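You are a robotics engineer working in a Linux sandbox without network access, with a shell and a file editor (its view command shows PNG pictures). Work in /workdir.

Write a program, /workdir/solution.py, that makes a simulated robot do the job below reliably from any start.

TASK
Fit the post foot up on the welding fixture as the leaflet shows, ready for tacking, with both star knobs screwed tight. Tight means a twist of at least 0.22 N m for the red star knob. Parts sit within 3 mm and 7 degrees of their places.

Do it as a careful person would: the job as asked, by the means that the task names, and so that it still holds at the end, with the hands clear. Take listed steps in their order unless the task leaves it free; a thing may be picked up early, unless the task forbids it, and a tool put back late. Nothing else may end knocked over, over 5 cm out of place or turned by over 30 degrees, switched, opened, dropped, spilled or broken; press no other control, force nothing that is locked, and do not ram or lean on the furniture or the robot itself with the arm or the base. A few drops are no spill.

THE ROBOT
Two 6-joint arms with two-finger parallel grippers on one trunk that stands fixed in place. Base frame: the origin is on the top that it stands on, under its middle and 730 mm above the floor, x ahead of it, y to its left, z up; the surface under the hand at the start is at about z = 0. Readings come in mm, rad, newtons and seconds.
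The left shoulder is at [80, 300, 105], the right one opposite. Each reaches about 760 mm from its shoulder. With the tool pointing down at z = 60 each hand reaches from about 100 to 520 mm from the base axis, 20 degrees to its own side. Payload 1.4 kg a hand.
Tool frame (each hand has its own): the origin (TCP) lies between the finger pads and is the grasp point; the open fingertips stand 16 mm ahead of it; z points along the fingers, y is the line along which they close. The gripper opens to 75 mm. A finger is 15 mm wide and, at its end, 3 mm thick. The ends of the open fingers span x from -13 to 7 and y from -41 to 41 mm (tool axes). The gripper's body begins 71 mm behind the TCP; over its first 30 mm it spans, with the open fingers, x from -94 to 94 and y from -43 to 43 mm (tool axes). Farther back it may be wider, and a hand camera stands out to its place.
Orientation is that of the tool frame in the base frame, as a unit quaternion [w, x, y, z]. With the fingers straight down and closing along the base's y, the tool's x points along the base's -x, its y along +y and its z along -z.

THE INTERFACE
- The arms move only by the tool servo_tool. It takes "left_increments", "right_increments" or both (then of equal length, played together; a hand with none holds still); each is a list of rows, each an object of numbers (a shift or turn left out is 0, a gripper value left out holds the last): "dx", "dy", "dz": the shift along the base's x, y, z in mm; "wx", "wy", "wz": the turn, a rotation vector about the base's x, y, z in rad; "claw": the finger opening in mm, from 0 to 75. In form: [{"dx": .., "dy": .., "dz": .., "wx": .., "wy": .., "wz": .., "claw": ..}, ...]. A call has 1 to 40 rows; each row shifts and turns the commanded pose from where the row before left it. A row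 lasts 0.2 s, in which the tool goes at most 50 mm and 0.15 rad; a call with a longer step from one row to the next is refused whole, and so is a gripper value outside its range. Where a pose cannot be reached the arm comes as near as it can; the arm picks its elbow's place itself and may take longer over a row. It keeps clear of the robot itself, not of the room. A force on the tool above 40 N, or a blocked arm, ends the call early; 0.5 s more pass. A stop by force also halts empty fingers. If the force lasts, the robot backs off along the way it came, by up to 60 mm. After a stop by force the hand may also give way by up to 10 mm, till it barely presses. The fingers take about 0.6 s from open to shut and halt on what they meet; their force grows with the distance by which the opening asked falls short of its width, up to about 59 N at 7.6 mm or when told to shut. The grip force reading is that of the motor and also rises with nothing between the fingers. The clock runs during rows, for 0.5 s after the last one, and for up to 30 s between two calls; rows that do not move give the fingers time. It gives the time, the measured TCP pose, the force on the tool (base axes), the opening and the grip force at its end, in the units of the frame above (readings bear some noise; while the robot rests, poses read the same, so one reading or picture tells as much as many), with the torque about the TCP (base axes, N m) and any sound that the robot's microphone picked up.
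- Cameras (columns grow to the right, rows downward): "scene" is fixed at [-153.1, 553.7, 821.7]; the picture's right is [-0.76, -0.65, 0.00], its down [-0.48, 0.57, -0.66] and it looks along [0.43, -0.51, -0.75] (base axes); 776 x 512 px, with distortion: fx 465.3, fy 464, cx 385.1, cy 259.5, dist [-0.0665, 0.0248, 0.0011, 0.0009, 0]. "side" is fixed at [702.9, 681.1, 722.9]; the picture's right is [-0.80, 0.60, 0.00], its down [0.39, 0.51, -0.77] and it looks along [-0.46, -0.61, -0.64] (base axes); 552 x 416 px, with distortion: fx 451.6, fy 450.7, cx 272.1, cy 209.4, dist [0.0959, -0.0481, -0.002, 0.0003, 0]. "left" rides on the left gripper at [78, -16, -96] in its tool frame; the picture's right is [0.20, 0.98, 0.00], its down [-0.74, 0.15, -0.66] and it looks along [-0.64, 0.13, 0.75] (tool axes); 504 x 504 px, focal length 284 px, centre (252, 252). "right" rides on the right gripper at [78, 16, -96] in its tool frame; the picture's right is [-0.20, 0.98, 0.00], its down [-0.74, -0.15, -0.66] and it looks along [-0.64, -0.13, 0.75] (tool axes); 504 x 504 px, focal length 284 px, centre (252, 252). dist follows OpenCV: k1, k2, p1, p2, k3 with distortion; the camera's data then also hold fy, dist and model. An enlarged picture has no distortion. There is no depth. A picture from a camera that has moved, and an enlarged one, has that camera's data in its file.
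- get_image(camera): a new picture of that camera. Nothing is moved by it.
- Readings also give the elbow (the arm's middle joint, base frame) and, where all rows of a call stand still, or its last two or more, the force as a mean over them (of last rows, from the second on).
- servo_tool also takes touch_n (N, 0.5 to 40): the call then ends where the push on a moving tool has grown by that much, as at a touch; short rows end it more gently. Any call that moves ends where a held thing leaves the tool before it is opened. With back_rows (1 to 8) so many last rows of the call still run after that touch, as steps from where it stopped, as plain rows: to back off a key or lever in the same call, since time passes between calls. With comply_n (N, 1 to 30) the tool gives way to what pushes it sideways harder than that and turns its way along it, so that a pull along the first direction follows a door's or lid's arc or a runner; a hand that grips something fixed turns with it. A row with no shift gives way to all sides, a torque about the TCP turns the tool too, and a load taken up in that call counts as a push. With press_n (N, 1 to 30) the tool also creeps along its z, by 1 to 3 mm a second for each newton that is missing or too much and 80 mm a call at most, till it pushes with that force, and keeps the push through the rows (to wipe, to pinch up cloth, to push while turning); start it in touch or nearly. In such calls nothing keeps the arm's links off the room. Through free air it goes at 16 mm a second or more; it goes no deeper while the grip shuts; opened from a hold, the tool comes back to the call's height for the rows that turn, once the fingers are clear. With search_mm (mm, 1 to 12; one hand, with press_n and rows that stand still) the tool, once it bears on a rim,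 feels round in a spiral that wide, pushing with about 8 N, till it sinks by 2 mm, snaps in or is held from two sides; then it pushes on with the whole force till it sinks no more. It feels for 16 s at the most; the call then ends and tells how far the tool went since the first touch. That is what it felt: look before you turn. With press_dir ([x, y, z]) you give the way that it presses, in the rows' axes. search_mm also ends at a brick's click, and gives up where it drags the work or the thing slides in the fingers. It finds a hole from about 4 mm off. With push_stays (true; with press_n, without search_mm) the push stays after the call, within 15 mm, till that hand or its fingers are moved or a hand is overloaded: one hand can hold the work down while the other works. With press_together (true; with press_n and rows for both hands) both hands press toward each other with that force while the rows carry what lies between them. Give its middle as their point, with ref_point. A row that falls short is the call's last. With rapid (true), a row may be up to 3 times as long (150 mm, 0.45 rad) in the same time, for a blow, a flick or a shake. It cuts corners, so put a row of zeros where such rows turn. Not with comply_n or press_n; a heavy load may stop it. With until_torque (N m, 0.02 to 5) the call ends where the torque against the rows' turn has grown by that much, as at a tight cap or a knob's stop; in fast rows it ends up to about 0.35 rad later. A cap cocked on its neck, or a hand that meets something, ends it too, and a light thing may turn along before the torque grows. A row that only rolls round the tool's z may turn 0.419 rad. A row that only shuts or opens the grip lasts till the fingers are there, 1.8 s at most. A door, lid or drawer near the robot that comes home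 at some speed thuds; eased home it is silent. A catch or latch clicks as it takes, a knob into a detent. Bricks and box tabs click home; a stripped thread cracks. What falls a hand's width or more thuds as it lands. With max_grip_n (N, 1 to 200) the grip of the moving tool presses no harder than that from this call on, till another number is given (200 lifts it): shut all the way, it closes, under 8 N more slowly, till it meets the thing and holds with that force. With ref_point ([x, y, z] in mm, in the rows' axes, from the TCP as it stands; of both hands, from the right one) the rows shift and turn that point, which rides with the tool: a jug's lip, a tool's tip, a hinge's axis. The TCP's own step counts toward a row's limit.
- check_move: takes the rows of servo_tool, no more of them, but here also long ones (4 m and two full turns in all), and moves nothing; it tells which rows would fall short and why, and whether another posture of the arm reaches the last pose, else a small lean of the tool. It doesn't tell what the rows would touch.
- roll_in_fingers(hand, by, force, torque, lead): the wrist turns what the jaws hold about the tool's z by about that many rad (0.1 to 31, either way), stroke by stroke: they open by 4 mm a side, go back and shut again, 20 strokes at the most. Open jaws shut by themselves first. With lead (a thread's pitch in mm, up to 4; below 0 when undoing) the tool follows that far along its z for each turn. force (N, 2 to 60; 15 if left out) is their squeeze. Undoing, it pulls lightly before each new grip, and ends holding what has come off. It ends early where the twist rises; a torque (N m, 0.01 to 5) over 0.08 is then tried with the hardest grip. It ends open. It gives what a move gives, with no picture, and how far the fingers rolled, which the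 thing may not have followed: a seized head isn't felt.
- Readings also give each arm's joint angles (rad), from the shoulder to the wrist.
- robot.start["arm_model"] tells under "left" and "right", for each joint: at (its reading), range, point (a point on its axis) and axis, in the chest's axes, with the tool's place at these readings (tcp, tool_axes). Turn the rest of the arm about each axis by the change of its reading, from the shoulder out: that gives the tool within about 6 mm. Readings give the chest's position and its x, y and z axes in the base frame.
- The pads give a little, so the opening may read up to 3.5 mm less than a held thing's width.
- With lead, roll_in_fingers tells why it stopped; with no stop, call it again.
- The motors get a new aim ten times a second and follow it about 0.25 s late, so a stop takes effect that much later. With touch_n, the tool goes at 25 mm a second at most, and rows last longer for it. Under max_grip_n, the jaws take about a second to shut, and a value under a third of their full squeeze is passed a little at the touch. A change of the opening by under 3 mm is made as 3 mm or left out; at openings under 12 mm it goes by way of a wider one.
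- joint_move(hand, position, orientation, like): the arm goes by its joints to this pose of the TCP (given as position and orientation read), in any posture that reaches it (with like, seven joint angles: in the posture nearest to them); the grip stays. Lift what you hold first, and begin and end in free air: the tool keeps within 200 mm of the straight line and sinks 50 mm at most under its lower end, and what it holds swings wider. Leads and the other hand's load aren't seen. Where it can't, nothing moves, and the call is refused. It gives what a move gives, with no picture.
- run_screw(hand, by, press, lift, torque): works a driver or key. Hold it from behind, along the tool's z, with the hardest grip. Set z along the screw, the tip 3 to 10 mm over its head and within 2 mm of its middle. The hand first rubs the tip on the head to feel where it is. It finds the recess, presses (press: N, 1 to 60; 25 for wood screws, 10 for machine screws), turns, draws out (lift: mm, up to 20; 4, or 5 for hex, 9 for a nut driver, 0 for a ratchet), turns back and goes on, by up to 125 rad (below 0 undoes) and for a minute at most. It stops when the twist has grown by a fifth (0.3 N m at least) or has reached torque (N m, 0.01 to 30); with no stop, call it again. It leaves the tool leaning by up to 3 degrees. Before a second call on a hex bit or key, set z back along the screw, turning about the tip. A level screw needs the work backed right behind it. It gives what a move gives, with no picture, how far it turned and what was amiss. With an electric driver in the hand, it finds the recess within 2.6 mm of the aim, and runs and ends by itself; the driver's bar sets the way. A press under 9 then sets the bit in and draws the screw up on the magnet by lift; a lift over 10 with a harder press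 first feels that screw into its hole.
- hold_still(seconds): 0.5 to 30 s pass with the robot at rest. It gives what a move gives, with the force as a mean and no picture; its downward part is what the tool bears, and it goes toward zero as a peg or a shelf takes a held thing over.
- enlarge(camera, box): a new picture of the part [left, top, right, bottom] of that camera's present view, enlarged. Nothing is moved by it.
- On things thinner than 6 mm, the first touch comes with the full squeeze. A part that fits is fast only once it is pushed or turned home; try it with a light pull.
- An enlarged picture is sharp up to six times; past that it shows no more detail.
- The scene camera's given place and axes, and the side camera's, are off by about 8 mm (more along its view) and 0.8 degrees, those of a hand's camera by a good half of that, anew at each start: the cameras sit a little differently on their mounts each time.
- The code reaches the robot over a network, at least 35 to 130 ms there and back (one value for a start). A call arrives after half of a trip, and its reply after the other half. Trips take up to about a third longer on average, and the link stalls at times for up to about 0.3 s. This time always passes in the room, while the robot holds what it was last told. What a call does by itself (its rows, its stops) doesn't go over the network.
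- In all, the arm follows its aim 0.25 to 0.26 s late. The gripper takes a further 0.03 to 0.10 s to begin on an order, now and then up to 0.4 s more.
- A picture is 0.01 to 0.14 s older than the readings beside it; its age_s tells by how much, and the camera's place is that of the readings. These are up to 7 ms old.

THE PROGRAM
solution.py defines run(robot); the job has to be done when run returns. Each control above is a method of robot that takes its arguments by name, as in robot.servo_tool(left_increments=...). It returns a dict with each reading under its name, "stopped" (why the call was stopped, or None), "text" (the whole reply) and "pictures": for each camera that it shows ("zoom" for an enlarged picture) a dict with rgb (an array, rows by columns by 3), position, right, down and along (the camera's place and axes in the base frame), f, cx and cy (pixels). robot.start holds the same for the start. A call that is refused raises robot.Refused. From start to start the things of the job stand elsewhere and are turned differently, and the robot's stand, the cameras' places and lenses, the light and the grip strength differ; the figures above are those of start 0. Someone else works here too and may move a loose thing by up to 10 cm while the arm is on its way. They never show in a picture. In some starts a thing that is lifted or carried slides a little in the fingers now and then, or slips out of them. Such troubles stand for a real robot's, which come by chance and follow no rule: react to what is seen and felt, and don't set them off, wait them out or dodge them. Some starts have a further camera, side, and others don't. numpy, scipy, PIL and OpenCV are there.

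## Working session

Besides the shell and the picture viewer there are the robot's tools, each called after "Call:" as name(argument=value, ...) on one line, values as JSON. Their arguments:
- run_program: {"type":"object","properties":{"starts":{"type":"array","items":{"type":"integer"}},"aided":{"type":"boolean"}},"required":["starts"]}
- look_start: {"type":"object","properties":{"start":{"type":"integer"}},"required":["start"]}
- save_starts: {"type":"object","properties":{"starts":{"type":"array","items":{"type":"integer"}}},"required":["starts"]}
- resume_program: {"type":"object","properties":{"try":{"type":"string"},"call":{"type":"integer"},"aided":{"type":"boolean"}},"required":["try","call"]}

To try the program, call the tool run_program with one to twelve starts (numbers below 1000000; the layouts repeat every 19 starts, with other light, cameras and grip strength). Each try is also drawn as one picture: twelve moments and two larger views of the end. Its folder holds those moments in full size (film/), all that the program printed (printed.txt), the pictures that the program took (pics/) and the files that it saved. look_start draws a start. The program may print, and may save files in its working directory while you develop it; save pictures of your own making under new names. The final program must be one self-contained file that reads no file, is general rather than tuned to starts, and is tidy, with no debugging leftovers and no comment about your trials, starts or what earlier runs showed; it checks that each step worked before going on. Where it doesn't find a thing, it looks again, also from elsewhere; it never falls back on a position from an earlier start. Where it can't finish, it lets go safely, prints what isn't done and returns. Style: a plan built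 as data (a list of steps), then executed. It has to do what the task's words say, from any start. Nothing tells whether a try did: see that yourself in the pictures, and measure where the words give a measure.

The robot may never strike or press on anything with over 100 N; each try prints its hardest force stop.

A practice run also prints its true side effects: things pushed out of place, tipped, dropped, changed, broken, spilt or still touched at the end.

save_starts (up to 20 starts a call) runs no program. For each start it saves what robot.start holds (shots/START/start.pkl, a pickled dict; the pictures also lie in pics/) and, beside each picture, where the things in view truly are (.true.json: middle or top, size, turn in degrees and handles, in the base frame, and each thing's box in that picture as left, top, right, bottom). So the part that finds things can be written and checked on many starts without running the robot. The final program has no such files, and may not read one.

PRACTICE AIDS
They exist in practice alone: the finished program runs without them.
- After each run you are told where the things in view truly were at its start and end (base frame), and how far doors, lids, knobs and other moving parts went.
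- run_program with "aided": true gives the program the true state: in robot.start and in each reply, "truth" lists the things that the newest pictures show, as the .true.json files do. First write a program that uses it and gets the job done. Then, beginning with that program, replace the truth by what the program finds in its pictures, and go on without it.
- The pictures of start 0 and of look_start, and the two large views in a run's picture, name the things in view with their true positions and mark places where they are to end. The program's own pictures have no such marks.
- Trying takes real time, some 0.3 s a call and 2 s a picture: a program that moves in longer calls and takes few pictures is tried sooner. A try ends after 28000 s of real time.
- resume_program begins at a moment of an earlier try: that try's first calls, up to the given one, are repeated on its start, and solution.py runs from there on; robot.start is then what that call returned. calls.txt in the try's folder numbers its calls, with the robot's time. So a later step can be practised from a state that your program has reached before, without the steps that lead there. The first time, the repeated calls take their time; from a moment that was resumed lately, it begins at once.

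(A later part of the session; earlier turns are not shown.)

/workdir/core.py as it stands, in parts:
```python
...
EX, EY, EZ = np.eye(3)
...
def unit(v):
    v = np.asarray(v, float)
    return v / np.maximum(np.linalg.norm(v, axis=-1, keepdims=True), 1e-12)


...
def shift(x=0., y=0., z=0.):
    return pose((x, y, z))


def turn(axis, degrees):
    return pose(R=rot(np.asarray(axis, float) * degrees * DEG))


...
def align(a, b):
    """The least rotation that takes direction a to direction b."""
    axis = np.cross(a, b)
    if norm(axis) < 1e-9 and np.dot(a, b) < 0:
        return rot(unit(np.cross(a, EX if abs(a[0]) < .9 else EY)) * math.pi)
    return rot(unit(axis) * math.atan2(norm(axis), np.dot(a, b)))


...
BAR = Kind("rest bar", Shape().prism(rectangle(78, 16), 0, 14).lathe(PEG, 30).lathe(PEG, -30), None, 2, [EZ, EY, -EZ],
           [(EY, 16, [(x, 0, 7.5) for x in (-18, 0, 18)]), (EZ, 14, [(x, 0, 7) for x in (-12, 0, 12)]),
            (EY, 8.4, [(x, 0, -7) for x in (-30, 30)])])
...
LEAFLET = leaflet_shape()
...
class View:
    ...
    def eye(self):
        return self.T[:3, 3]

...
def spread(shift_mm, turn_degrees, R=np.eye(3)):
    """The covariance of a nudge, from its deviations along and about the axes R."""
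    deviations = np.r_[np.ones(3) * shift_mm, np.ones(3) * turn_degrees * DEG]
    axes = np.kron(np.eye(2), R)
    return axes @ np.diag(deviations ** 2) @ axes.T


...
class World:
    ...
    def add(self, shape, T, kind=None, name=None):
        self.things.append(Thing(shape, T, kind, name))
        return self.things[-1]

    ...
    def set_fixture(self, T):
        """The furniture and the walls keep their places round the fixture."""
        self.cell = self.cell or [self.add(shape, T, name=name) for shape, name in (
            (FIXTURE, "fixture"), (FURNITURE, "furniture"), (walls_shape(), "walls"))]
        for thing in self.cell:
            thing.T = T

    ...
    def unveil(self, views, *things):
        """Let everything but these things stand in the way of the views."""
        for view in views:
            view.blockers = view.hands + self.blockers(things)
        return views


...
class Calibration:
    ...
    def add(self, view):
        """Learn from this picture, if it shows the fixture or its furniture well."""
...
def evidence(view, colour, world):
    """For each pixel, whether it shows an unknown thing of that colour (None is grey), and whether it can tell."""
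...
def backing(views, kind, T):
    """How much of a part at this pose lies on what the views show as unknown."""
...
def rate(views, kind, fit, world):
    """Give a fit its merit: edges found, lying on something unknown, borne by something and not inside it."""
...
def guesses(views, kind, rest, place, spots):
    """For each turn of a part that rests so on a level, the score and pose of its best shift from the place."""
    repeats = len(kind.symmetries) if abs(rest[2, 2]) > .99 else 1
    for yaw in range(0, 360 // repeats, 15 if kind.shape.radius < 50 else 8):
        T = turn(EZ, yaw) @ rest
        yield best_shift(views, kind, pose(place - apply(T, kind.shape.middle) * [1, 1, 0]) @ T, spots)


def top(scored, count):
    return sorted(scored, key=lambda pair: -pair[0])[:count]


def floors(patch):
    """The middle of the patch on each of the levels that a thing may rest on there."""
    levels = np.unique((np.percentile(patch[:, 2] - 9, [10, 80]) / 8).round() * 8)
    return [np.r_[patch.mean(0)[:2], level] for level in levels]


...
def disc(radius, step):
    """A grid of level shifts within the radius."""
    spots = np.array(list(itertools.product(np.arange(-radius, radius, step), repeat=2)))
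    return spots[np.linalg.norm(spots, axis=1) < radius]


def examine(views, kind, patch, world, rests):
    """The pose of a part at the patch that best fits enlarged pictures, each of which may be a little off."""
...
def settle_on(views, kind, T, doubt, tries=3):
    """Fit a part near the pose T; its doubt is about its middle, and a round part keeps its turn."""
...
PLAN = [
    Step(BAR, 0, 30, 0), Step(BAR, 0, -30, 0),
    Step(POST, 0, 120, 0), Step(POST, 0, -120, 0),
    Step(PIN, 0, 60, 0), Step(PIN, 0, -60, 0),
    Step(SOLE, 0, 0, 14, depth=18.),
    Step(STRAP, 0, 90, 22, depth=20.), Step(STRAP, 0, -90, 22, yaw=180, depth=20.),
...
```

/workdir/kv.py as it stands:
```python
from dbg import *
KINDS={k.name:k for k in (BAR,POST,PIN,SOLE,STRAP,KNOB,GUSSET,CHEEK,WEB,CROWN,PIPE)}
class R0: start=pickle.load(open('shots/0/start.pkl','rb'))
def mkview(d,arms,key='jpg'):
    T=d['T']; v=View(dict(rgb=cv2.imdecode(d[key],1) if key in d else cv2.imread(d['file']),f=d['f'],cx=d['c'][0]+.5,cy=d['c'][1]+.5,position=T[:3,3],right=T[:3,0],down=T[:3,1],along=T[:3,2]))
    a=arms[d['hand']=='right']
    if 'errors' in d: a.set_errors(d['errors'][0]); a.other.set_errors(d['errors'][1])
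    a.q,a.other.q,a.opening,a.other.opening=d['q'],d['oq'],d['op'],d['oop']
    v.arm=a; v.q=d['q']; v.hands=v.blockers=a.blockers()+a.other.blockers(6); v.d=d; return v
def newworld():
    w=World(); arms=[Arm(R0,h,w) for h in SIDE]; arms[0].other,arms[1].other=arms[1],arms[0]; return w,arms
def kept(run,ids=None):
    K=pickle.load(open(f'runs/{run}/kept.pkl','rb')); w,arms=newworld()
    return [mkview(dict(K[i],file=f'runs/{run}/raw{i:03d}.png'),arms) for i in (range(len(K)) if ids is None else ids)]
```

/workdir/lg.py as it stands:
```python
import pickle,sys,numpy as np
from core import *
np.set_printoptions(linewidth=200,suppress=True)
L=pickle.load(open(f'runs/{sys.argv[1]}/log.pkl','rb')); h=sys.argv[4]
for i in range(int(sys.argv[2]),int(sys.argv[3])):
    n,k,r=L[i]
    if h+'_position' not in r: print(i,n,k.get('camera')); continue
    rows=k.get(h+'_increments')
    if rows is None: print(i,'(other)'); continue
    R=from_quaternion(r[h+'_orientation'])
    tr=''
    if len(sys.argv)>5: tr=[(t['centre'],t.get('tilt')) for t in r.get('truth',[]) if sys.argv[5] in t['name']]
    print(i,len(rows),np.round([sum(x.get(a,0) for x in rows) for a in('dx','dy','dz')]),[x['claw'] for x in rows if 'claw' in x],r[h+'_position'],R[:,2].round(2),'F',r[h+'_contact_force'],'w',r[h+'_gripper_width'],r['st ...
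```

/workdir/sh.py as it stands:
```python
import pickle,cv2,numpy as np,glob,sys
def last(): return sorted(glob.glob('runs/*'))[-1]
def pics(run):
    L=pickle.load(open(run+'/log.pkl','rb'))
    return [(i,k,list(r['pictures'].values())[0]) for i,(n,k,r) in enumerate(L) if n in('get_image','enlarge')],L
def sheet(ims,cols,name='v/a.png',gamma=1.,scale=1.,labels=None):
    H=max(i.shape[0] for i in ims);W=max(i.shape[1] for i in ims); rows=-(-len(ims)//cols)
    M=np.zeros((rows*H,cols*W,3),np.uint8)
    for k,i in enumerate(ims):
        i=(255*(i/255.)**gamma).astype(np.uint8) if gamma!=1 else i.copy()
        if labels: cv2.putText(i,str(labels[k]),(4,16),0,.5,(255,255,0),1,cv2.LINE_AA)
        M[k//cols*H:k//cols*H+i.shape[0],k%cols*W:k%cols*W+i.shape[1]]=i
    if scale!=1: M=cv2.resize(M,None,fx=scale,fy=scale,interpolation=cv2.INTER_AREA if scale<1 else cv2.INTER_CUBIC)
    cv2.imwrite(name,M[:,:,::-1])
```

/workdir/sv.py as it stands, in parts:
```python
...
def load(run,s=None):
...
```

```bash
cd /workdir && cat > t1.py <<'E'
from r2 import *
L=pickle.load(open('runs/037_start4/log.pkl','rb'))
for i,(n,k,r) in enumerate(L[:120]):
    if 'right_position' not in r: continue
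    h='L' if 'left_increments' in k else 'R'
    rows=k.get('left_increments') or k.get('right_increments') or []
    sh=[l[:230] for l in r.get('text','').split('\n') if 'reach' in l or 'short' in l]
    if h=='R' or sh: print(i,h,len(rows),np.round(r['right_position']),np.round(r['right_joint angles'],2),sh)
E
python3 t1.py | cut -c1-330 | head -70
```

```text
0 R 0 [ 398. -295.  122.] [0.01 0.45 0.   1.28 1.43 1.56 0.  ] []
1 R 10 [ 249. -327.  191.] [-0.14 -0.41  0.    1.88  1.34  1.58  0.01] []
23 R 32 [335. -74. 264.] [0.26 0.07 0.   1.52 1.31 0.79 1.57] []
25 R 40 [253. -33. 209.] [ 1.22  0.08  0.    1.5   1.33  1.89 -1.09] []
26 R 21 [249. -12. 223.] [ 1.32  0.08  0.    1.5   1.33  2.02 -1.38] []
28 R 40 [161.  22. 185.] [1.31 0.08 0.   1.5  1.32 1.92 1.4 ] []
29 R 9 [161.  22. 184.] [1.31 0.08 0.   1.51 1.32 1.91 1.4 ] []
31 R 38 [ 293. -330.  185.] [ 0.   -0.22  0.    1.78  1.35  1.57 -0.78] []
33 R 40 [ 301. -268.  220.] [-0.52 -0.3   0.    2.02  1.42  0.79  1.57] []
34 R 11 [ 303. -268.  219.] [-0.52 -0.29  0.    2.01  1.43  0.79  1.58] []
36 R 40 [287. -99. 151.] [ 0.62  0.21  0.    1.48  1.45  1.16 -1.03] []
37 R 22 [287. -51. 141.] [ 0.78  0.29  0.    1.41  1.45  1.22 -1.4 ] []
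39 R 40 [ 124. -125.  184.] [ 1.3  -0.48  0.    1.95  1.44  1.92  1.39] []
40 R 4 [ 124. -124.  184.] [ 1.3  -0.48  0.    1.95  1.44  1.92  1.39] []
42 R 16 [ 242. -326.  186.] [-0.14 -0.43  0.    1.91  1.34  1.58  0.01] []
72 R 30 [129.  38. 222.] [1.05 0.07 0.   1.52 1.31 1.14 1.4 ] []
74 R 21 [103.  71. 223.] [1.05 0.27 0.   1.44 1.44 0.8  1.58] []
76 R 40 [ 412. -315.  180.] [ 0.28  0.3   0.    1.41  1.46  2.02 -1.39] []
77 R 6 [ 413. -315.  180.] [ 0.28  0.3   0.    1.41  1.46  2.02 -1.39] []
79 R 40 [ 276. -212.  184.] [ 0.25 -0.22  0.    1.79  1.34  1.57  0.78] []
80 R 4 [ 276. -212.  184.] [ 0.26 -0.22  0.    1.78  1.34  1.57  0.78] []
82 R 27 [ 237. -362.  185.] [-0.25 -0.48  0.    1.94  1.44  1.92  1.41] []
84 R 25 [ 437. -369.  179.] [-0.26  0.36  0.    1.18  1.37  1.57  0.79] []
86 R 40 [ 209. -493.  222.] [-0.26 -0.28  0.    1.99  1.45  2.35 -1.56] []
87 R 7 [ 209. -493.  222.] [-0.26 -0.28  0.    1.99  1.45  2.35 -1.56] []
89 R 30 [ 422. -431.  181.] [-0.26  0.38  0.    1.15  1.39  1.57 -0.78] []
91 R 40 [ 134. -366.  247.] [-1.34 -1.07  0.    1.95  1.46  1.37  0.58] ['right hand out of reach, approached as far as the arm can: row 32 (row 32: joint 4 at its end (1 is at the shoulder); short by 12.0 mm and 0.07 rad)']
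92 R 40 [ 125. -368.  241.] [-1.34 -1.07  0.    1.96  1.52  1.5   0.96] ['right hand out of reach, approached as far as the arm can: row 7 (row 7: joint 4 at its end (1 is at the shoulder); short by 2.0 mm and 0.07 rad)']
93 R 40 [ 123. -370.  240.] [-1.34 -1.07  0.    1.96  1.52  1.52  1.02] ['right hand out of reach, approached as far as the arm can: row 3 (row 3: joint 4 at its end (1 is at the shoulder); short by 3.0 mm and 0.07 rad)']
94 R 40 [ 123. -370.  239.] [-1.33 -1.08  0.    1.96  1.52  1.53  1.03] ['right hand out of reach, approached as far as the arm can: row 2 (row 2: joint 4 at its end (1 is at the shoulder); short by 3.0 mm and 0.035 rad)']
95 R 40 [ 120. -372.  237.] [-1.33 -1.08  0.    1.97  1.52  1.56  1.07] ['right hand out of reach, approached as far as the arm can: row 2 (row 2: joint 4 at its end (1 is at the shoulder); short by 3.0 mm and 0.052 rad)']
96 R 39 [ 121. -372.  236.] [-1.36 -1.08  0.    1.97  1.52  1.53  1.06] ['right hand out of reach, approached as far as the arm can: row 2 (row 2: joint 4 at its end (1 is at the shoulder); short by 3.0 mm and 0.052 rad)']
97 R 39 [ 121. -371.  235.] [-1.36 -1.09  0.    1.98  1.52  1.53  1.07] ['right hand out of reach, approached as far as the arm can: row 2 (row 2: joint 4 at its end (1 is at the shoulder); short by 4.0 mm and 0.052 rad)']
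98 R 39 [ 122. -372.  235.] [-1.32 -1.09  0.    1.99  1.52  1.55  1.11] ['right hand out of reach, approached as far as the arm can: row 2 (row 2: joint 4 at its end (1 is at the shoulder); short by 3.0 mm and 0.052 rad)']
99 R 39 [ 121. -373.  235.] [-1.31 -1.09  0.    1.99  1.52  1.57  1.14] ['right hand out of reach, approached as far as the arm can: row 2 (row 2: joint 4 at its end (1 is at the shoulder); short by 4.0 mm and 0.052 rad)']
100 R 40 [ 121. -374.  235.] [-1.3  -1.09  0.    1.99  1.52  1.58  1.18] ['right hand out of reach, approached as far as the arm can: row 3 (row 3: joint 4 at its end (1 is at the shoulder); short by 3.0 mm and 0.035 rad)']
101 R 40 [ 119. -374.  234.] [-1.35 -1.09  0.    1.99  1.52  1.57  1.19] ['right hand out of reach, approached as far as the arm can: row 3 (row 3: joint 4 at its end (1 is at the shoulder); short by 5.0 mm and 0.052 rad)']
102 R 40 [ 118. -375.  233.] [-1.37 -1.09  0.    2.    1.53  1.56  1.2 ] ['right hand out of reach, approached as far as the arm can: row 4 (row 4: joint 4 at its end (1 is at the shoulder); short by 4.0 mm and 0.052 rad)']
103 R 40 [ 119. -375.  232.] [-1.36 -1.1   0.    2.    1.52  1.57  1.23] ['right hand out of reach, approached as far as the arm can: row 2 (row 2: joint 4 at its end (1 is at the shoulder); short by 4.0 mm and 0.052 rad)']
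104 R 40 [ 117. -376.  231.] [-1.4  -1.1   0.    2.    1.53  1.56  1.23] ['right hand out of reach, approached as far as the arm can: row 2 (row 2: joint 4 at its end (1 is at the shoulder); short by 3.0 mm and 0.052 rad)']
105 R 40 [ 119. -377.  231.] [-1.35 -1.1   0.    2.01  1.52  1.58  1.28] ['right hand out of reach, approached as far as the arm can: row 2 (row 2: joint 4 at its end (1 is at the shoulder); short by 4.0 mm and 0.052 rad)']
106 R 40 [ 116. -378.  230.] [-1.38 -1.1   0.    2.01  1.52  1.58  1.28] ['right hand out of reach, approached as far as the arm can: row 2 (row 2: joint 4 at its end (1 is at the shoulder); short by 5.0 mm and 0.052 rad)']
107 R 40 [ 116. -378.  229.] [-1.41 -1.1   0.    2.02  1.53  1.57  1.27] ['right hand out of reach, approached as far as the arm can: row 2 (row 2: joint 4 at its end (1 is at the shoulder); short by 5.0 mm and 0.052 rad)']
108 R 40 [ 115. -378.  228.] [-1.45 -1.11  0.    2.02  1.53  1.55  1.27] ['right hand out of reach, approached as far as the arm can: row 2 (row 2: joint 4 at its end (1 is at the shoulder); short by 4.0 mm and 0.07 rad)']
109 R 39 [ 115. -379.  226.] [-1.48 -1.11  0.    2.02  1.54  1.54  1.26] ['right hand out of reach, approached as far as the arm can: row 2 (row 2: joint 4 at its end (1 is at the shoulder); short by 5.0 mm and 0.07 rad)']
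110 R 40 [ 115. -379.  226.] [-1.47 -1.11  0.    2.03  1.53  1.54  1.27] ['right hand out of reach, approached as far as the arm can: row 2 (row 2: joint 4 at its end (1 is at the shoulder); short by 4.0 mm and 0.035 rad)']
111 R 40 [ 117. -379.  226.] [-1.46 -1.11  0.    2.03  1.53  1.54  1.28] ['right hand out of reach, approached as far as the arm can: row 2 (row 2: joint 4 at its end (1 is at the shoulder); short by 5.0 mm and 0.035 rad)']
112 R 40 [ 116. -380.  226.] [-1.46 -1.11  0.    2.03  1.53  1.54  1.3 ] ['right hand out of reach, approached as far as the arm can: row 2 (row 2: joint 4 at its end (1 is at the shoulder); short by 4.0 mm and 0.035 rad)']
113 R 39 [ 116. -380.  226.] [-1.43 -1.11  0.    2.03  1.53  1.56  1.34] ['right hand out of reach, approached as far as the arm can: row 2 (row 2: joint 4 at its end (1 is at the shoulder); short by 9.0 mm and 0.052 rad)']
114 R 39 [ 115. -380.  226.] [-1.45 -1.11  0.    2.04  1.53  1.55  1.33] ['right hand out of reach, approached as far as the arm can: row 2 (row 2: joint 4 at its end (1 is at the shoulder); short by 9.0 mm and 0.052 rad)']
115 R 39 [ 115. -380.  226.] [-1.46 -1.11  0.    2.04  1.53  1.55  1.33] ['right hand out of reach, approached as far as the arm can: row 1 (row 1: joint 4 at its end (1 is at the shoulder); short by 3.0 mm and 0.017 rad)']
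```

View /workdir/runs/037_start4/film.png

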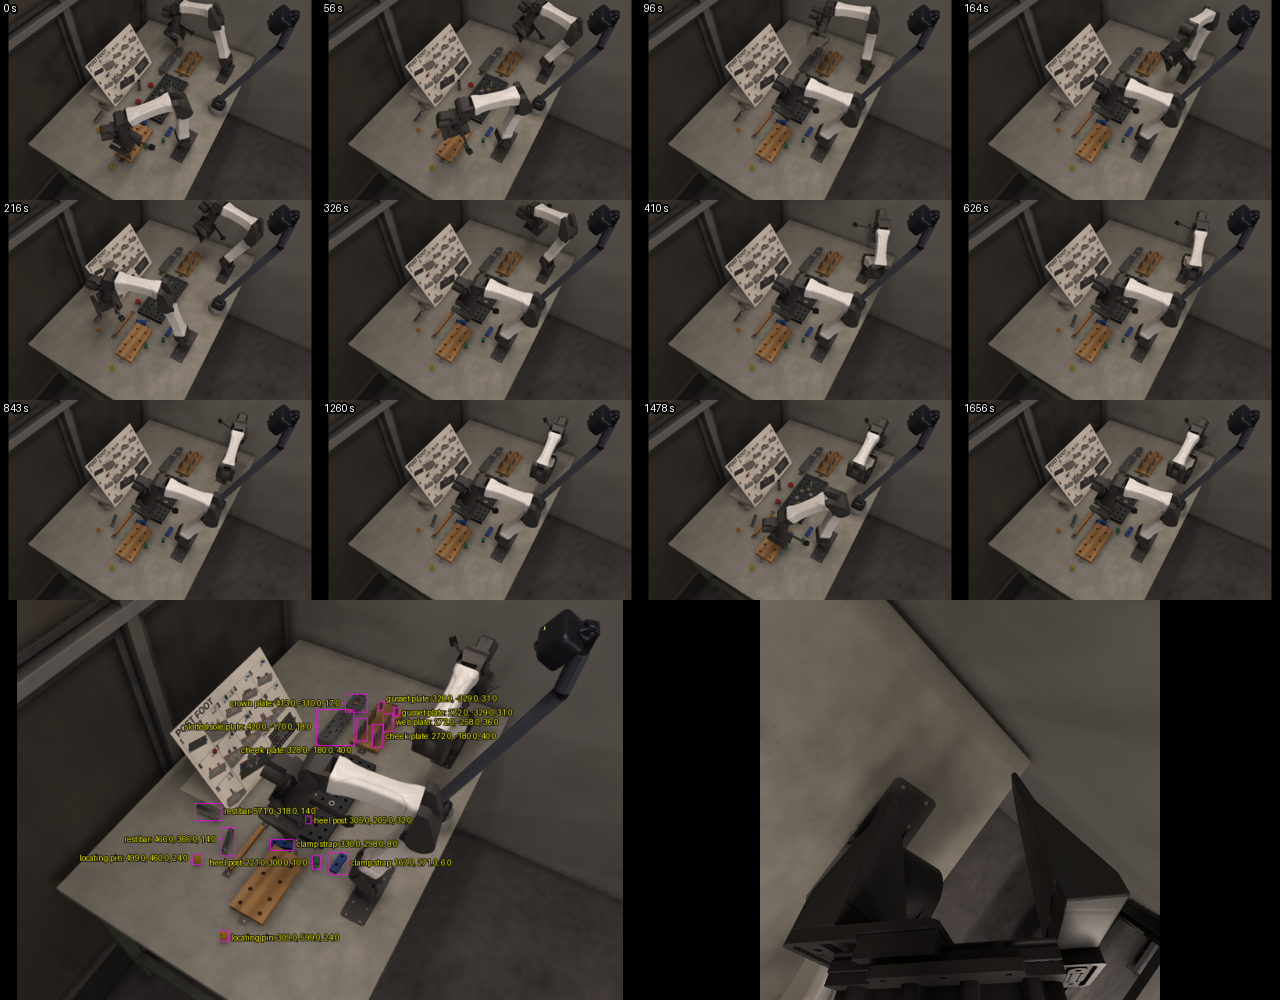

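```bash
cd /workdir && head -c 2500 runs/037_start14/notes.txt; python3 fs.py runs/037_start14 "[0,1,7,8,9,10,11,12,13,14]"; cat fs.py
```

```text
patch 109 [461. 505.   9.] knob 0.64; found star knob [457. 505.  11.] 1.0; patch 89 [193.  36.   9.] knob 0.76; found star knob [193.  36.  11.] 1.0; patch 184 [458. 367.   9.] strap 0.79; found clamp strap [459. 367.   6.] 1.0; patch 170 [159. 675.   9.] strap 0.86; found clamp strap [158. 676.   6.] 1.0; patch 63 [532. 494.   9.] post 0.6; found heel post [519. 496.  21.] 1.0; patch 39 [248. 374.   9.] post 0.63; found heel post [246. 378.  21.] 1.0; patch 34 [426. 622.   9.] pin 0.5; found locating pin [421. 619.  24.] 1.0; patch 28 [359. 440.   9.] pin 0.62; found locating pin [355. 442.  23.] 1.0; patch 507 [380. 690.   9.] bar 0.77; found rest bar [375. 695.  13.] 1.0; patch 202 [295. 563.  29.] bar -0.03; patch 147 [415. 155.   9.] pipe 0.78; found socket pipe [411. 159.  42.] 1.0; patch 56 [  86. -375.   17.] bar 0.07; patch 54 [179. 416.   9.] bar 0.66; closer rests rest bar [179. 416.   9.] 0.58 0.56; found rest bar [170. 389.  22.] -1.0; #0; #1; 
views 35; 
survey 0 41; 
@0 call 93 t 369 cpu 41; 
pick rest bar left 2.8; seen 0.69 715 [1.9 -1.8 0.0 -0.0 -0.0 -0.3]; #2; grip -0.3 [0.8 1.1 -0.5 0.0 0.1 -0.0]; 
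seat rest bar left 0.8; bear 0.85 2179; bear 0.87 4058; narrow/wide 0.68 0.7; load 0.68 708 [1.5 0.1 -0.7 1.3 0.3 0.2]; #3; #4; dip [0. 0.] [ 0.  -0.  -9.7] -9.7; down 0.2 [ 0.1  0.1 -0.3]; bear 0.82 1899; bear 0.88 3835; sits 0.73 870 [-0.1 0.2 -0.5 1.9 0.4 1.1]; #5; #6; 
@1 call 111 t 418 cpu 43; 
pick rest bar left 13.2; seen 0.49 471 [-2.4 3.9 0.1 -0.1 2.1 -0.6]; #7; grip -0.3 [-0.2 -0.6 -0.2 0.0 -0.1 0.2]; 
hand_over rest bar left 12.1; narrow/wide 0.41 0.39; load 0.41 311 [-1.2 0.3 -1.6 0.1 -0.4 0.1]; #8; other 0.77 [-1.7 2.8 -4.2 2.4 0.8 0.6]; #9; other 0.84 [-1.7 5.4 -4.3 2.3 1.0 0.4]; #10; at [1.8 1.0 -2.5 -0.3 0.2 -0.2]; grip -0.3 [-2.6 0.8 -1.7 -0.0 -0.3 -0.3]; 
seat rest bar right 1.1; bear 0.78 2422; bear 0.79 2879; narrow/wide 0.65 0.76; load 0.65 756 [0.1 0.5 -1.3 1.6 -0.4 0.6]; #11; #12; dip [0. 0.] [ -0.5  -0.3 -10.6] -10.6; down 6.4 [ 0.4  1.9 -1.3]; down 1.1 [-0.5  0.4 -0.6]; bear 0.76 2035; bear 0.76 2571; sits 0.69 724 [-1.7 1.7 -0.8 -0.7 0.1 0.4]; #13; #14; 
@2 call 148 t 538 cpu 47; 
pick heel post left 1.6; seen 0.73 499 [1.2 -1.1 0.0 0.0 0.0 0.0]; #15; grip -1.2 [-0.7 0.8 -0.5 -0.4 -0.2 0.0]; 
seat heel post left 0.2; bear 0.81 1734; bear 0.76 3416; narrow/wide 0.74 0.74; load 0.74 476 [2.2 -0.1 -1.2 0.0 0.1 0.0]; #16; #17; dip [0. 0.] [-0.  -0.3 -9.2] -9.2; down -0.0 [-0.3 -0.5 -0.9]; bear 0.75 1568; bear 0.74 3692;from sh import *
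run=sys.argv[1] if sys.argv[1]!='-' else last(); ids=eval(sys.argv[2]); sz=int(sys.argv[3]) if len(sys.argv)>3 else 336
sheet([cv2.resize(cv2.imread(f'{run}/fit{i:03d}.jpg')[:,:,::-1],(sz,sz),interpolation=cv2.INTER_AREA) for i in ids],min(len(ids),1344//sz),labels=list(ids))
```

View /workdir/v/a.png

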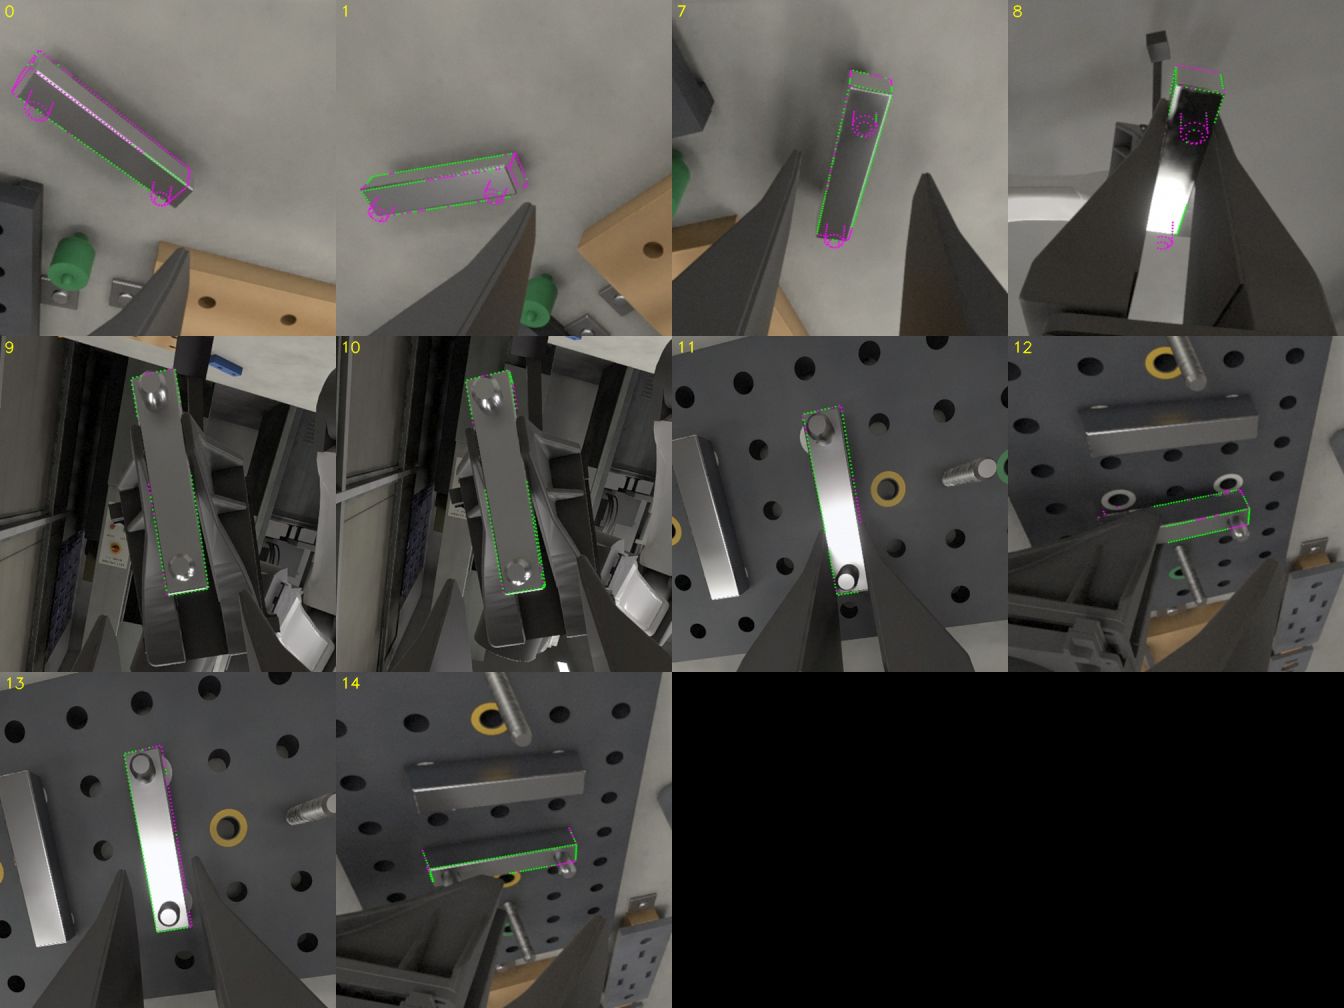

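```bash
cd /workdir && ls runs | tr '\n' ' ' | tail -c 700; cat dbg.py | head -20; cat > t2.py <<'E'
from kv import *
import glob
ROLL=[shift(z=7)@turn(EX,a)@shift(z=-7) for a in (0,90,180,270)]
for run in sorted(glob.glob('runs/037_start*'))+sorted(glob.glob('runs/034_start*')):
    K=pickle.load(open(f'{run}/kept.pkl','rb')); w,arms=newworld()
    for i,d in enumerate(K):
        if not d['item'] or d['item'][0][0]!='rest bar': continue
        v=mkview(dict(d,file=f'{run}/raw{i:03d}.png'),arms); T=d['item'][0][1]
        out=[]
        for R in ROLL:
            f=settle_on([v],BAR,T@R,spread(1,1.))
            out.append(f'{f.share:.2f}/{f.length*(1-.35/max(f.share,.01)):4.0f}')
        held=any(h for n,_,h in d['things'] if n=='rest bar')
        print(run[5:],i,'H' if held else '-',T[2,2].round(1),*out)
E
python3 t2.py > t2.out; wc -l t2.out; awk '{split($5,a,"/");print}' t2.out | grep -E "start(14|9|8|10|17) " 
```

```text
013_start0 013_start3 013_start5 014_start0 014_start10 014_start11 014_start13 014_start15 014_start16 014_start17 014_start3 014_start5 014_start7 014_start8 014_start9 015_start0 016_start0 017_start0 018_start0 019_start0 020_start0 021_start0 022_start0 023_start0 024_start0 025_start0 026_start0 027_start0 028_start0 029_start0 030_start0 031_start0 032_start0 033_start1 033_start12 033_start14 033_start2 033_start4 033_start6 034_start1 034_start11 034_start15 034_start2 034_start3 034_start4 034_start5 034_start7 034_start8 034_start9 035_start0 035_start1 036_start10 037_start0 037_start10 037_start12 037_start13 037_start14 037_start16 037_start17 037_start18 037_start4 037_start6 from core import *
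from sh import *
np.set_printoptions(linewidth=200,suppress=True)
def draw(view,items,scale=1.,gamma=.7,crop=None):
    im=(255*(view.rgb/255.)**gamma).astype(np.uint8)
    if scale!=1: im=cv2.resize(im,None,fx=scale,fy=scale,interpolation=cv2.INTER_CUBIC)
    allp=[]
    for it in items:
        g,T=it[:2]; g=[(g,np.eye(4))] if isinstance(g,Shape) else g
        o=Outline(view,g,T,5000)
        if not len(o.points): continue
        uv,n,l=o.project(T); off,w=view.peaks(uv,n,2); hit=(w*np.exp(-.5*(off/1.2)**2)).max(1); allp.append(uv)
        for p,h in zip((uv+.5)*scale-.5,hit): cv2.circle(im,tuple(int(x) for x in np.round(p*16)),9,(it[2] if len(it)>2 else (0,255,0)) if h>.4 else (255,0,255),-1,cv2.LINE_AA,4)
    if crop and allp:
        p=np.concatenate(allp); c=(p.min(0)+p.max(0))/2*scale
        im=cv2.getRectSubPix(im,(crop,crop),tuple(float(int(x))+.5 for x in c))
    return im
def fmt(d): return str(np.r_[d[:3],np.degrees(d[3:])].round(2))
def fitdims(make,dims,free,obs,rounds=(4,3,2,2),sd=1.5):
    """obs: list of (view,T,cov). Fits named dims and each pose."""
306 t2.out
037_start10 0 - 1.0 0.75/ 368 0.65/ 336 0.59/ 270 0.71/ 383
037_start10 1 - 1.0 0.63/ 288 0.71/ 402 0.51/ 200 0.64/ 338
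037_start10 2 - 0.0 0.61/ 219 0.34/ -11 0.50/ 128 0.46/  71
037_start10 3 - 0.0 0.73/ 432 0.37/  23 0.60/ 304 0.48/ 114
037_start10 4 - 1.0 0.78/ 316 0.53/ 206 0.54/ 198 0.50/ 173
037_start10 5 H 1.0 0.61/ 122 0.37/  15 0.35/   4 0.35/   2
037_start10 6 H 1.0 0.72/ 227 0.55/  97 0.28/ -40 0.37/  16
037_start10 7 - 1.0 0.60/ 173 0.53/ 154 0.43/  76 0.53/ 157
037_start10 8 - 1.0 0.64/ 274 0.68/ 276 0.59/ 237 0.54/ 195
037_start10 9 - 0.0 0.67/ 360 0.41/  80 0.58/ 253 0.49/ 152
037_start10 10 H 0.4 0.62/ 173 0.30/ -39 0.54/ 119 0.47/  67
037_start10 11 H 0.4 0.84/ 258 0.47/  96 0.52/ 151 0.41/  52
037_start10 12 H 0.4 0.86/ 255 0.54/ 128 0.50/ 126 0.48/ 102
037_start10 13 H 1.0 0.73/ 191 0.67/ 258 0.52/ 178 0.72/ 263
037_start10 14 H 1.0 0.51/  95 0.40/  29 0.42/  40 0.35/  -1
037_start10 15 - 1.0 0.69/ 203 0.61/ 216 0.50/ 130 0.59/ 207
037_start10 16 - 1.0 0.57/ 244 0.53/ 189 0.50/ 173 0.46/ 136
037_start14 0 - -1.0 0.53/ 252 0.69/ 440 0.62/ 329 0.66/ 400
037_start14 1 - -1.0 0.57/ 228 0.52/ 182 0.77/ 358 0.61/ 249
037_start14 2 - 1.0 0.74/ 397 0.57/ 251 0.54/ 263 0.54/ 188
037_start14 3 H 1.0 0.76/ 157 0.60/ 129 0.43/  54 0.62/ 144
037_start14 4 H 1.0 0.70/ 187 0.42/  44 0.53/  84 0.61/  98
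037_start14 5 - 1.0 0.70/ 237 0.62/ 272 0.50/ 147 0.60/ 281
037_start14 6 - 1.0 0.52/ 161 0.46/ 115 0.49/ 137 0.56/ 172
037_start14 7 - -1.0 0.49/ 134 0.55/ 187 0.71/ 242 0.57/ 199
037_start14 8 H -0.1 0.41/  43 0.47/  69 0.66/ 140 0.45/  55
037_start14 9 H -0.2 0.78/ 224 0.46/  92 0.63/ 242 0.42/  58
037_start14 10 H -0.2 0.82/ 299 0.51/ 133 0.62/ 235 0.45/  67
037_start14 11 H 1.0 0.74/ 199 0.67/ 212 0.57/ 210 0.59/ 176
037_start14 12 H 1.0 0.49/  69 0.38/  19 0.61/ 127 0.47/  55
037_start14 13 - 1.0 0.57/ 144 0.64/ 244 0.57/ 212 0.70/ 281
037_start14 14 - 1.0 0.49/ 117 0.37/  21 0.57/ 168 0.50/ 103
037_start17 0 - 0.8 0.53/ 115 0.34/  -7 0.42/  62 0.37/  14
037_start17 1 - 0.8 0.74/ 231 0.35/  -2 0.56/ 181 0.34/  -5
037_start17 4 - 0.6 0.48/ 142 0.37/  21 0.44/ 114 0.46/ 119
037_start17 5 - 0.6 0.13/-232 0.13/-243 0.12/-246 0.13/-183
037_start17 6 - 0.9 0.38/  30 0.32/ -36 0.27/ -92 0.24/-149
037_start17 7 - 0.9 0.45/  62 0.38/  28 0.35/  -3 0.35/  -1
037_start17 8 - 0.2 0.08/-183 0.10/-145 0.09/-187 0.09/-184
037_start17 9 - 0.2 0.47/  52 0.30/ -29 0.32/ -21 0.35/  -0
037_start17 10 - 0.9 0.37/   0 0.10/ -31 0.45/   2 0.00/  -0
037_start17 11 - 0.9 0.82/  19 0.22/ -30 0.81/  15 0.82/  20
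037_start17 12 - 0.9 0.41/  34 0.33/ -15 0.38/  32 0.32/ -23
037_start17 13 - 0.9 0.37/  15 0.30/ -48 0.29/ -57 0.31/ -33
037_start17 14 - 1.0 0.76/ 405 0.49/ 142 0.57/ 290 0.54/ 249
037_start17 15 H 1.0 0.60/ 147 0.41/  49 0.41/  54 0.49/ 100
037_start17 16 H 1.0 0.62/ 188 0.35/   2 0.54/ 122 0.50/  88
037_start17 17 - 1.0 0.69/ 308 0.49/ 134 0.51/ 196 0.52/ 171
037_start17 18 - 1.0 0.54/ 187 0.46/ 112 0.49/ 137 0.57/ 186
037_start17 19 - 0.9 0.79/ 298 0.51/ 175 0.58/ 222 0.47/ 136
037_start17 20 - 0.9 0.47/  42 0.34/  -3 0.53/  57 0.54/  61
037_start17 21 - 0.6 0.16/-220 0.18/-213 0.13/-295 0.14/-256
037_start17 22 - 0.6 0.56/ 212 0.46/ 140 0.45/ 140 0.42/  90
037_start17 23 - -0.0 0.62/ 327 0.31/ -41 0.51/ 195 0.41/  55
037_start17 24 - -0.0 0.55/ 233 0.38/  43 0.49/ 156 0.44/  74
037_start17 25 - -0.0 0.57/ 198 0.34/ -13 0.50/ 149 0.47/  71
037_start17 26 H 0.3 0.64/ 198 0.37/  16 0.58/ 152 0.46/  66
037_start17 27 H 0.3 0.81/ 264 0.44/  72 0.55/ 189 0.45/  84
037_start17 28 H 0.4 0.85/ 275 0.44/  77 0.53/ 153 0.44/  84
037_start17 29 H 1.0 0.73/ 183 0.66/ 210 0.48/  92 0.73/ 227
037_start17 30 H 1.0 0.41/  36 0.26/ -52 0.30/ -28 0.22/-105
037_start17 31 - 1.0 0.74/ 224 0.68/ 250 0.53/ 150 0.65/ 231
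037_start17 32 - 1.0 0.57/ 213 0.46/ 112 0.54/ 184 0.42/  84
034_start8 0 - -0.1 0.65/ 332 0.33/ -21 0.55/ 210 0.43/  76
034_start8 1 - -0.1 0.63/ 305 0.37/  16 0.51/ 181 0.47/ 100
034_start8 2 - 1.0 0.84/ 266 0.73/ 381 0.55/ 172 0.68/ 376
034_start8 3 H 1.0 0.69/ 114 0.57/ 101 0.44/  48 0.58/ 106
034_start8 4 H 1.0 0.49/  52 0.54/  52 0.51/  50 0.30/ -25
034_start8 5 - 1.0 0.72/ 167 0.62/ 161 0.45/  70 0.58/ 155
034_start8 6 - 1.0 0.49/ 109 0.49/ 100 0.51/ 115 0.38/  29
034_start8 7 - 1.0 0.77/ 266 0.61/ 224 0.50/ 143 0.56/ 194
034_start8 8 H 1.0 0.58/ 118 0.47/  85 0.37/  20 0.47/  87
034_start8 9 H 1.0 0.60/  93 0.50/  72 0.46/  46 0.62/ 101
034_start8 10 - 1.0 0.59/ 231 0.49/ 146 0.46/ 135 0.50/ 161
034_start8 11 - 1.0 0.52/  93 0.42/  45 0.41/  38 0.58/ 126
034_start8 12 - 0.0 0.10/-254 0.11/-259 0.10/-258 0.12/-185
034_start8 13 - -0.1 0.64/ 320 0.32/ -44 0.52/ 190 0.50/ 145
034_start8 14 - -0.1 0.66/ 352 0.31/ -50 0.55/ 222 0.43/  68
034_start8 15 - -0.0 0.74/ 432 0.50/ 172 0.64/ 318 0.69/ 277
034_start8 16 H 0.7 0.70/ 321 0.41/  74 0.62/ 256 0.58/ 185
034_start8 17 H 0.7 0.70/ 363 0.61/ 301 0.55/ 280 0.54/ 237
034_start8 18 H 0.7 0.74/ 305 0.68/ 237 0.53/ 192 0.49/ 139
034_start8 19 H 1.0 0.69/ 193 0.59/ 226 0.47/ 106 0.53/ 181
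034_start8 20 H 1.0 0.54/  97 0.64/ 153 0.45/  59 0.54/ 121
034_start8 21 - 1.0 0.62/ 273 0.58/ 265 0.48/ 174 0.55/ 231
034_start8 22 - 1.0 0.56/ 138 0.66/ 196 0.50/ 103 0.52/ 135
034_start9 2 - -1.0 0.67/ 386 0.46/ 130 0.63/ 287 0.53/ 206
034_start9 3 - -1.0 0.57/ 209 0.55/ 175 0.67/ 207 0.55/ 173
034_start9 4 - -1.0 0.67/ 281 0.56/ 151 0.79/ 214 0.54/ 123
034_start9 5 H 0.2 0.68/  93 0.42/  21 0.77/  84 0.37/   8
034_start9 6 H 0.2 0.81/ 354 0.55/ 213 0.57/ 249 0.51/ 178
034_start9 7 H 0.2 0.83/ 367 0.50/ 151 0.59/ 260 0.52/ 169
034_start9 8 H 1.0 0.79/ 177 0.66/ 173 0.41/  43 0.65/ 180
034_start9 9 H 1.0 0.54/  75 0.54/  71 0.37/   7 0.45/  53
034_start9 10 - 1.0 0.72/ 253 0.61/ 218 0.51/ 148 0.63/ 231
034_start9 11 - 1.0 0.52/ 101 0.53/ 102 0.45/  65 0.42/  47
034_start9 12 - 1.0 0.79/ 333 0.66/ 291 0.56/ 286 0.59/ 224
034_start9 13 H 1.0 0.66/ 136 0.50/  95 0.38/  26 0.54/ 114
034_start9 14 H 1.0 0.58/ 109 0.42/  40 0.43/  43 0.53/  77
034_start9 15 - 1.0 0.76/ 272 0.58/ 241 0.53/ 173 0.59/ 261
034_start9 16 - 1.0 0.52/ 114 0.41/  48 0.48/  94 0.53/ 116
```

```bash
cd /workdir && cat > t3.py <<'E'
from kv import *
def world_of(d):
    w,arms=newworld(); w.set_fixture(d['F'])
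    for (nm,T,h),s in zip(d['things'],d['steps']):
        if nm=='leaflet': w.add(LEAFLET,T,name=nm)
        elif nm in KINDS: t=w.add(KINDS[nm].shape,T,KINDS[nm]); t.step=None if s is None else PLAN[s]
    return w
if __name__=='__main__':
    V=kept('037_start14',[0,1]); d=V[0].d; w=world_of(d); w.things.pop(); patch=d['patch']; kind=BAR
    for v in V: v.odd=evidence(v,None,w)
    print(patch.mean(0),floors(patch),[v.eye.round() for v in V])
    spots=disc(.6*kind.shape.radius+22,3.)
    for first in V:
        sight, first.blockers = align(EZ, unit(first.eye - patch.mean(0))), []
        scored = [pair for place, rest in itertools.product(floors(patch), kind.rests) for pair in top(guesses([first], kind, rest, place, spots), 5)]
        w.unveil(V)
        for s,T in top(scored,15):
            f=rate([first],kind,settle_on([first], kind, T, spread([2.5, 2.5, 8], 8, sight), 2),w)
            print(round(s,2),T[:3,3].round(),T[2,2].round(1),round(np.degrees(np.arctan2(T[1,0],T[0,0]))),'->',f.T[:3,3].round(),f.T[2,2].round(2),round(f.share,2),round(f.merit,2),round(f.surprise,1),round(backing([first],kind,f.T),2))
    f=examine(V,kind,patch,w,kind.rests); print(f.T.round(2),f.share,f.merit)
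E
python3 t3.py; python3 lg.py 037_start14 0 1 left "rest bar" | head
```

```text
[179.11111111 415.5          9.        ] [array([179.11111111, 415.5       ,   0.        ])] [array([ 27., 406., 257.]), array([147., 561., 246.])]
0.64 [165. 389.  13.] 1.0 60 -> [171. 390.   5.] 1.0 0.79 0.5 3.3 0.91
0.57 [156. 392.  13.] 1.0 75 -> [157. 395.   9.] 0.98 0.61 0.51 5.1 0.89
0.53 [165. 389.   8.] 0.0 -105 -> [163. 390.  17.] -0.32 0.43 0.38 10.8 0.91
0.51 [168. 389.   8.] 0.0 -120 -> [164. 390.  17.] -0.43 0.47 0.42 13.3 0.91
0.48 [164. 390.   8.] 0.0 60 -> [161. 392.  18.] 0.01 0.62 0.53 4.2 0.91
0.46 [171. 386.  14.] -1.0 -120 -> [174. 387.  12.] -0.99 0.6 0.58 1.8 0.91
0.46 [162. 389.  14.] -1.0 -105 -> [169. 393.  -4.] -0.96 0.45 -1.52 13.9 0.91
0.45 [165. 389.  13.] 1.0 90 -> [171. 390.   5.] 0.99 0.78 0.43 9.5 0.91
0.44 [171. 389.   8.] 0.0 -90 -> [167. 391.  11.] -0.3 0.43 0.0 15.4 0.91
0.44 [161. 389.   8.] 0.0 75 -> [162. 393.  17.] 0.0 0.68 0.52 7.5 0.91
0.43 [165. 389.  13.] 1.0 45 -> [171. 387.   2.] 1.0 0.73 0.27 9.0 0.91
0.4 [171. 395.  14.] -1.0 -90 -> [175. 389.  14.] -0.99 0.61 0.44 15.2 0.91
0.35 [168. 389.  14.] -1.0 -135 -> [172. 388.  16.] -1.0 0.58 0.57 8.8 0.91
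0.3 [222. 434.  13.] 1.0 120 -> [229. 435.   7.] 1.0 0.16 -0.33 3.6 0.54
0.24 [162. 395.  14.] -1.0 -75 -> [161. 394.  13.] -0.99 0.13 -0.09 1.2 0.74
0.61 [168. 398.  13.] 1.0 75 -> [167. 391.  12.] 0.99 0.69 0.57 9.1 0.91
0.57 [165. 392.  13.] 1.0 60 -> [167. 388.   8.] 0.99 0.68 0.42 2.8 0.91
0.53 [174. 389.   8.] 0.0 -105 -> [175. 391.  18.] -0.01 0.52 0.5 5.6 0.91
0.48 [174. 377.   8.] 0.0 -120 -> [173. 379.   7.] 0.18 0.54 0.51 2.6 0.91
0.48 [168. 392.  14.] -1.0 -105 -> [172. 389.  12.] -1.0 0.46 0.41 4.6 0.91
0.48 [161. 387.   8.] 0.0 60 -> [160. 389.  14.] -0.03 0.54 0.52 1.4 0.89
0.45 [168. 383.  14.] -1.0 -120 -> [167. 386.  22.] -1.0 0.59 0.52 1.9 0.91
0.43 [198. 395.  13.] 1.0 120 -> [196. 394.  11.] 1.0 0.18 -0.06 0.8 0.6
0.41 [177. 383.  13.] 1.0 45 -> [173. 380.   7.] 1.0 0.23 -0.03 4.7 0.87
0.4 [161. 395.   8.] 0.0 75 -> [164. 396.  13.] -0.03 0.42 0.41 3.9 0.91
0.39 [162. 402.   8.] 0.0 45 -> [162. 398.   5.] 0.06 0.16 0.08 1.4 0.85
0.38 [210. 380.  13.] 1.0 105 -> [210. 380.  13.] 1.0 0.0 -0.85 0.0 0.0
0.37 [198. 392.  14.] -1.0 -60 -> [201. 393.  16.] -0.93 0.2 -0.38 9.0 0.72
0.37 [210. 380.  14.] -1.0 -75 -> [210. 380.  14.] -1.0 0.08 -0.66 0.0 0.0
0.35 [177. 371.  14.] -1.0 -135 -> [177. 372.   9.] -0.98 0.2 -0.4 3.8 0.8
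[[ -0.44  -0.89  -0.11 168.28]
 [ -0.9    0.45  -0.   387.03]
 [  0.06   0.1   -0.99  21.81]
 [  0.     0.     0.     1.  ]] 0.5839880728692795 0.5570544080302325
0 (other)
```

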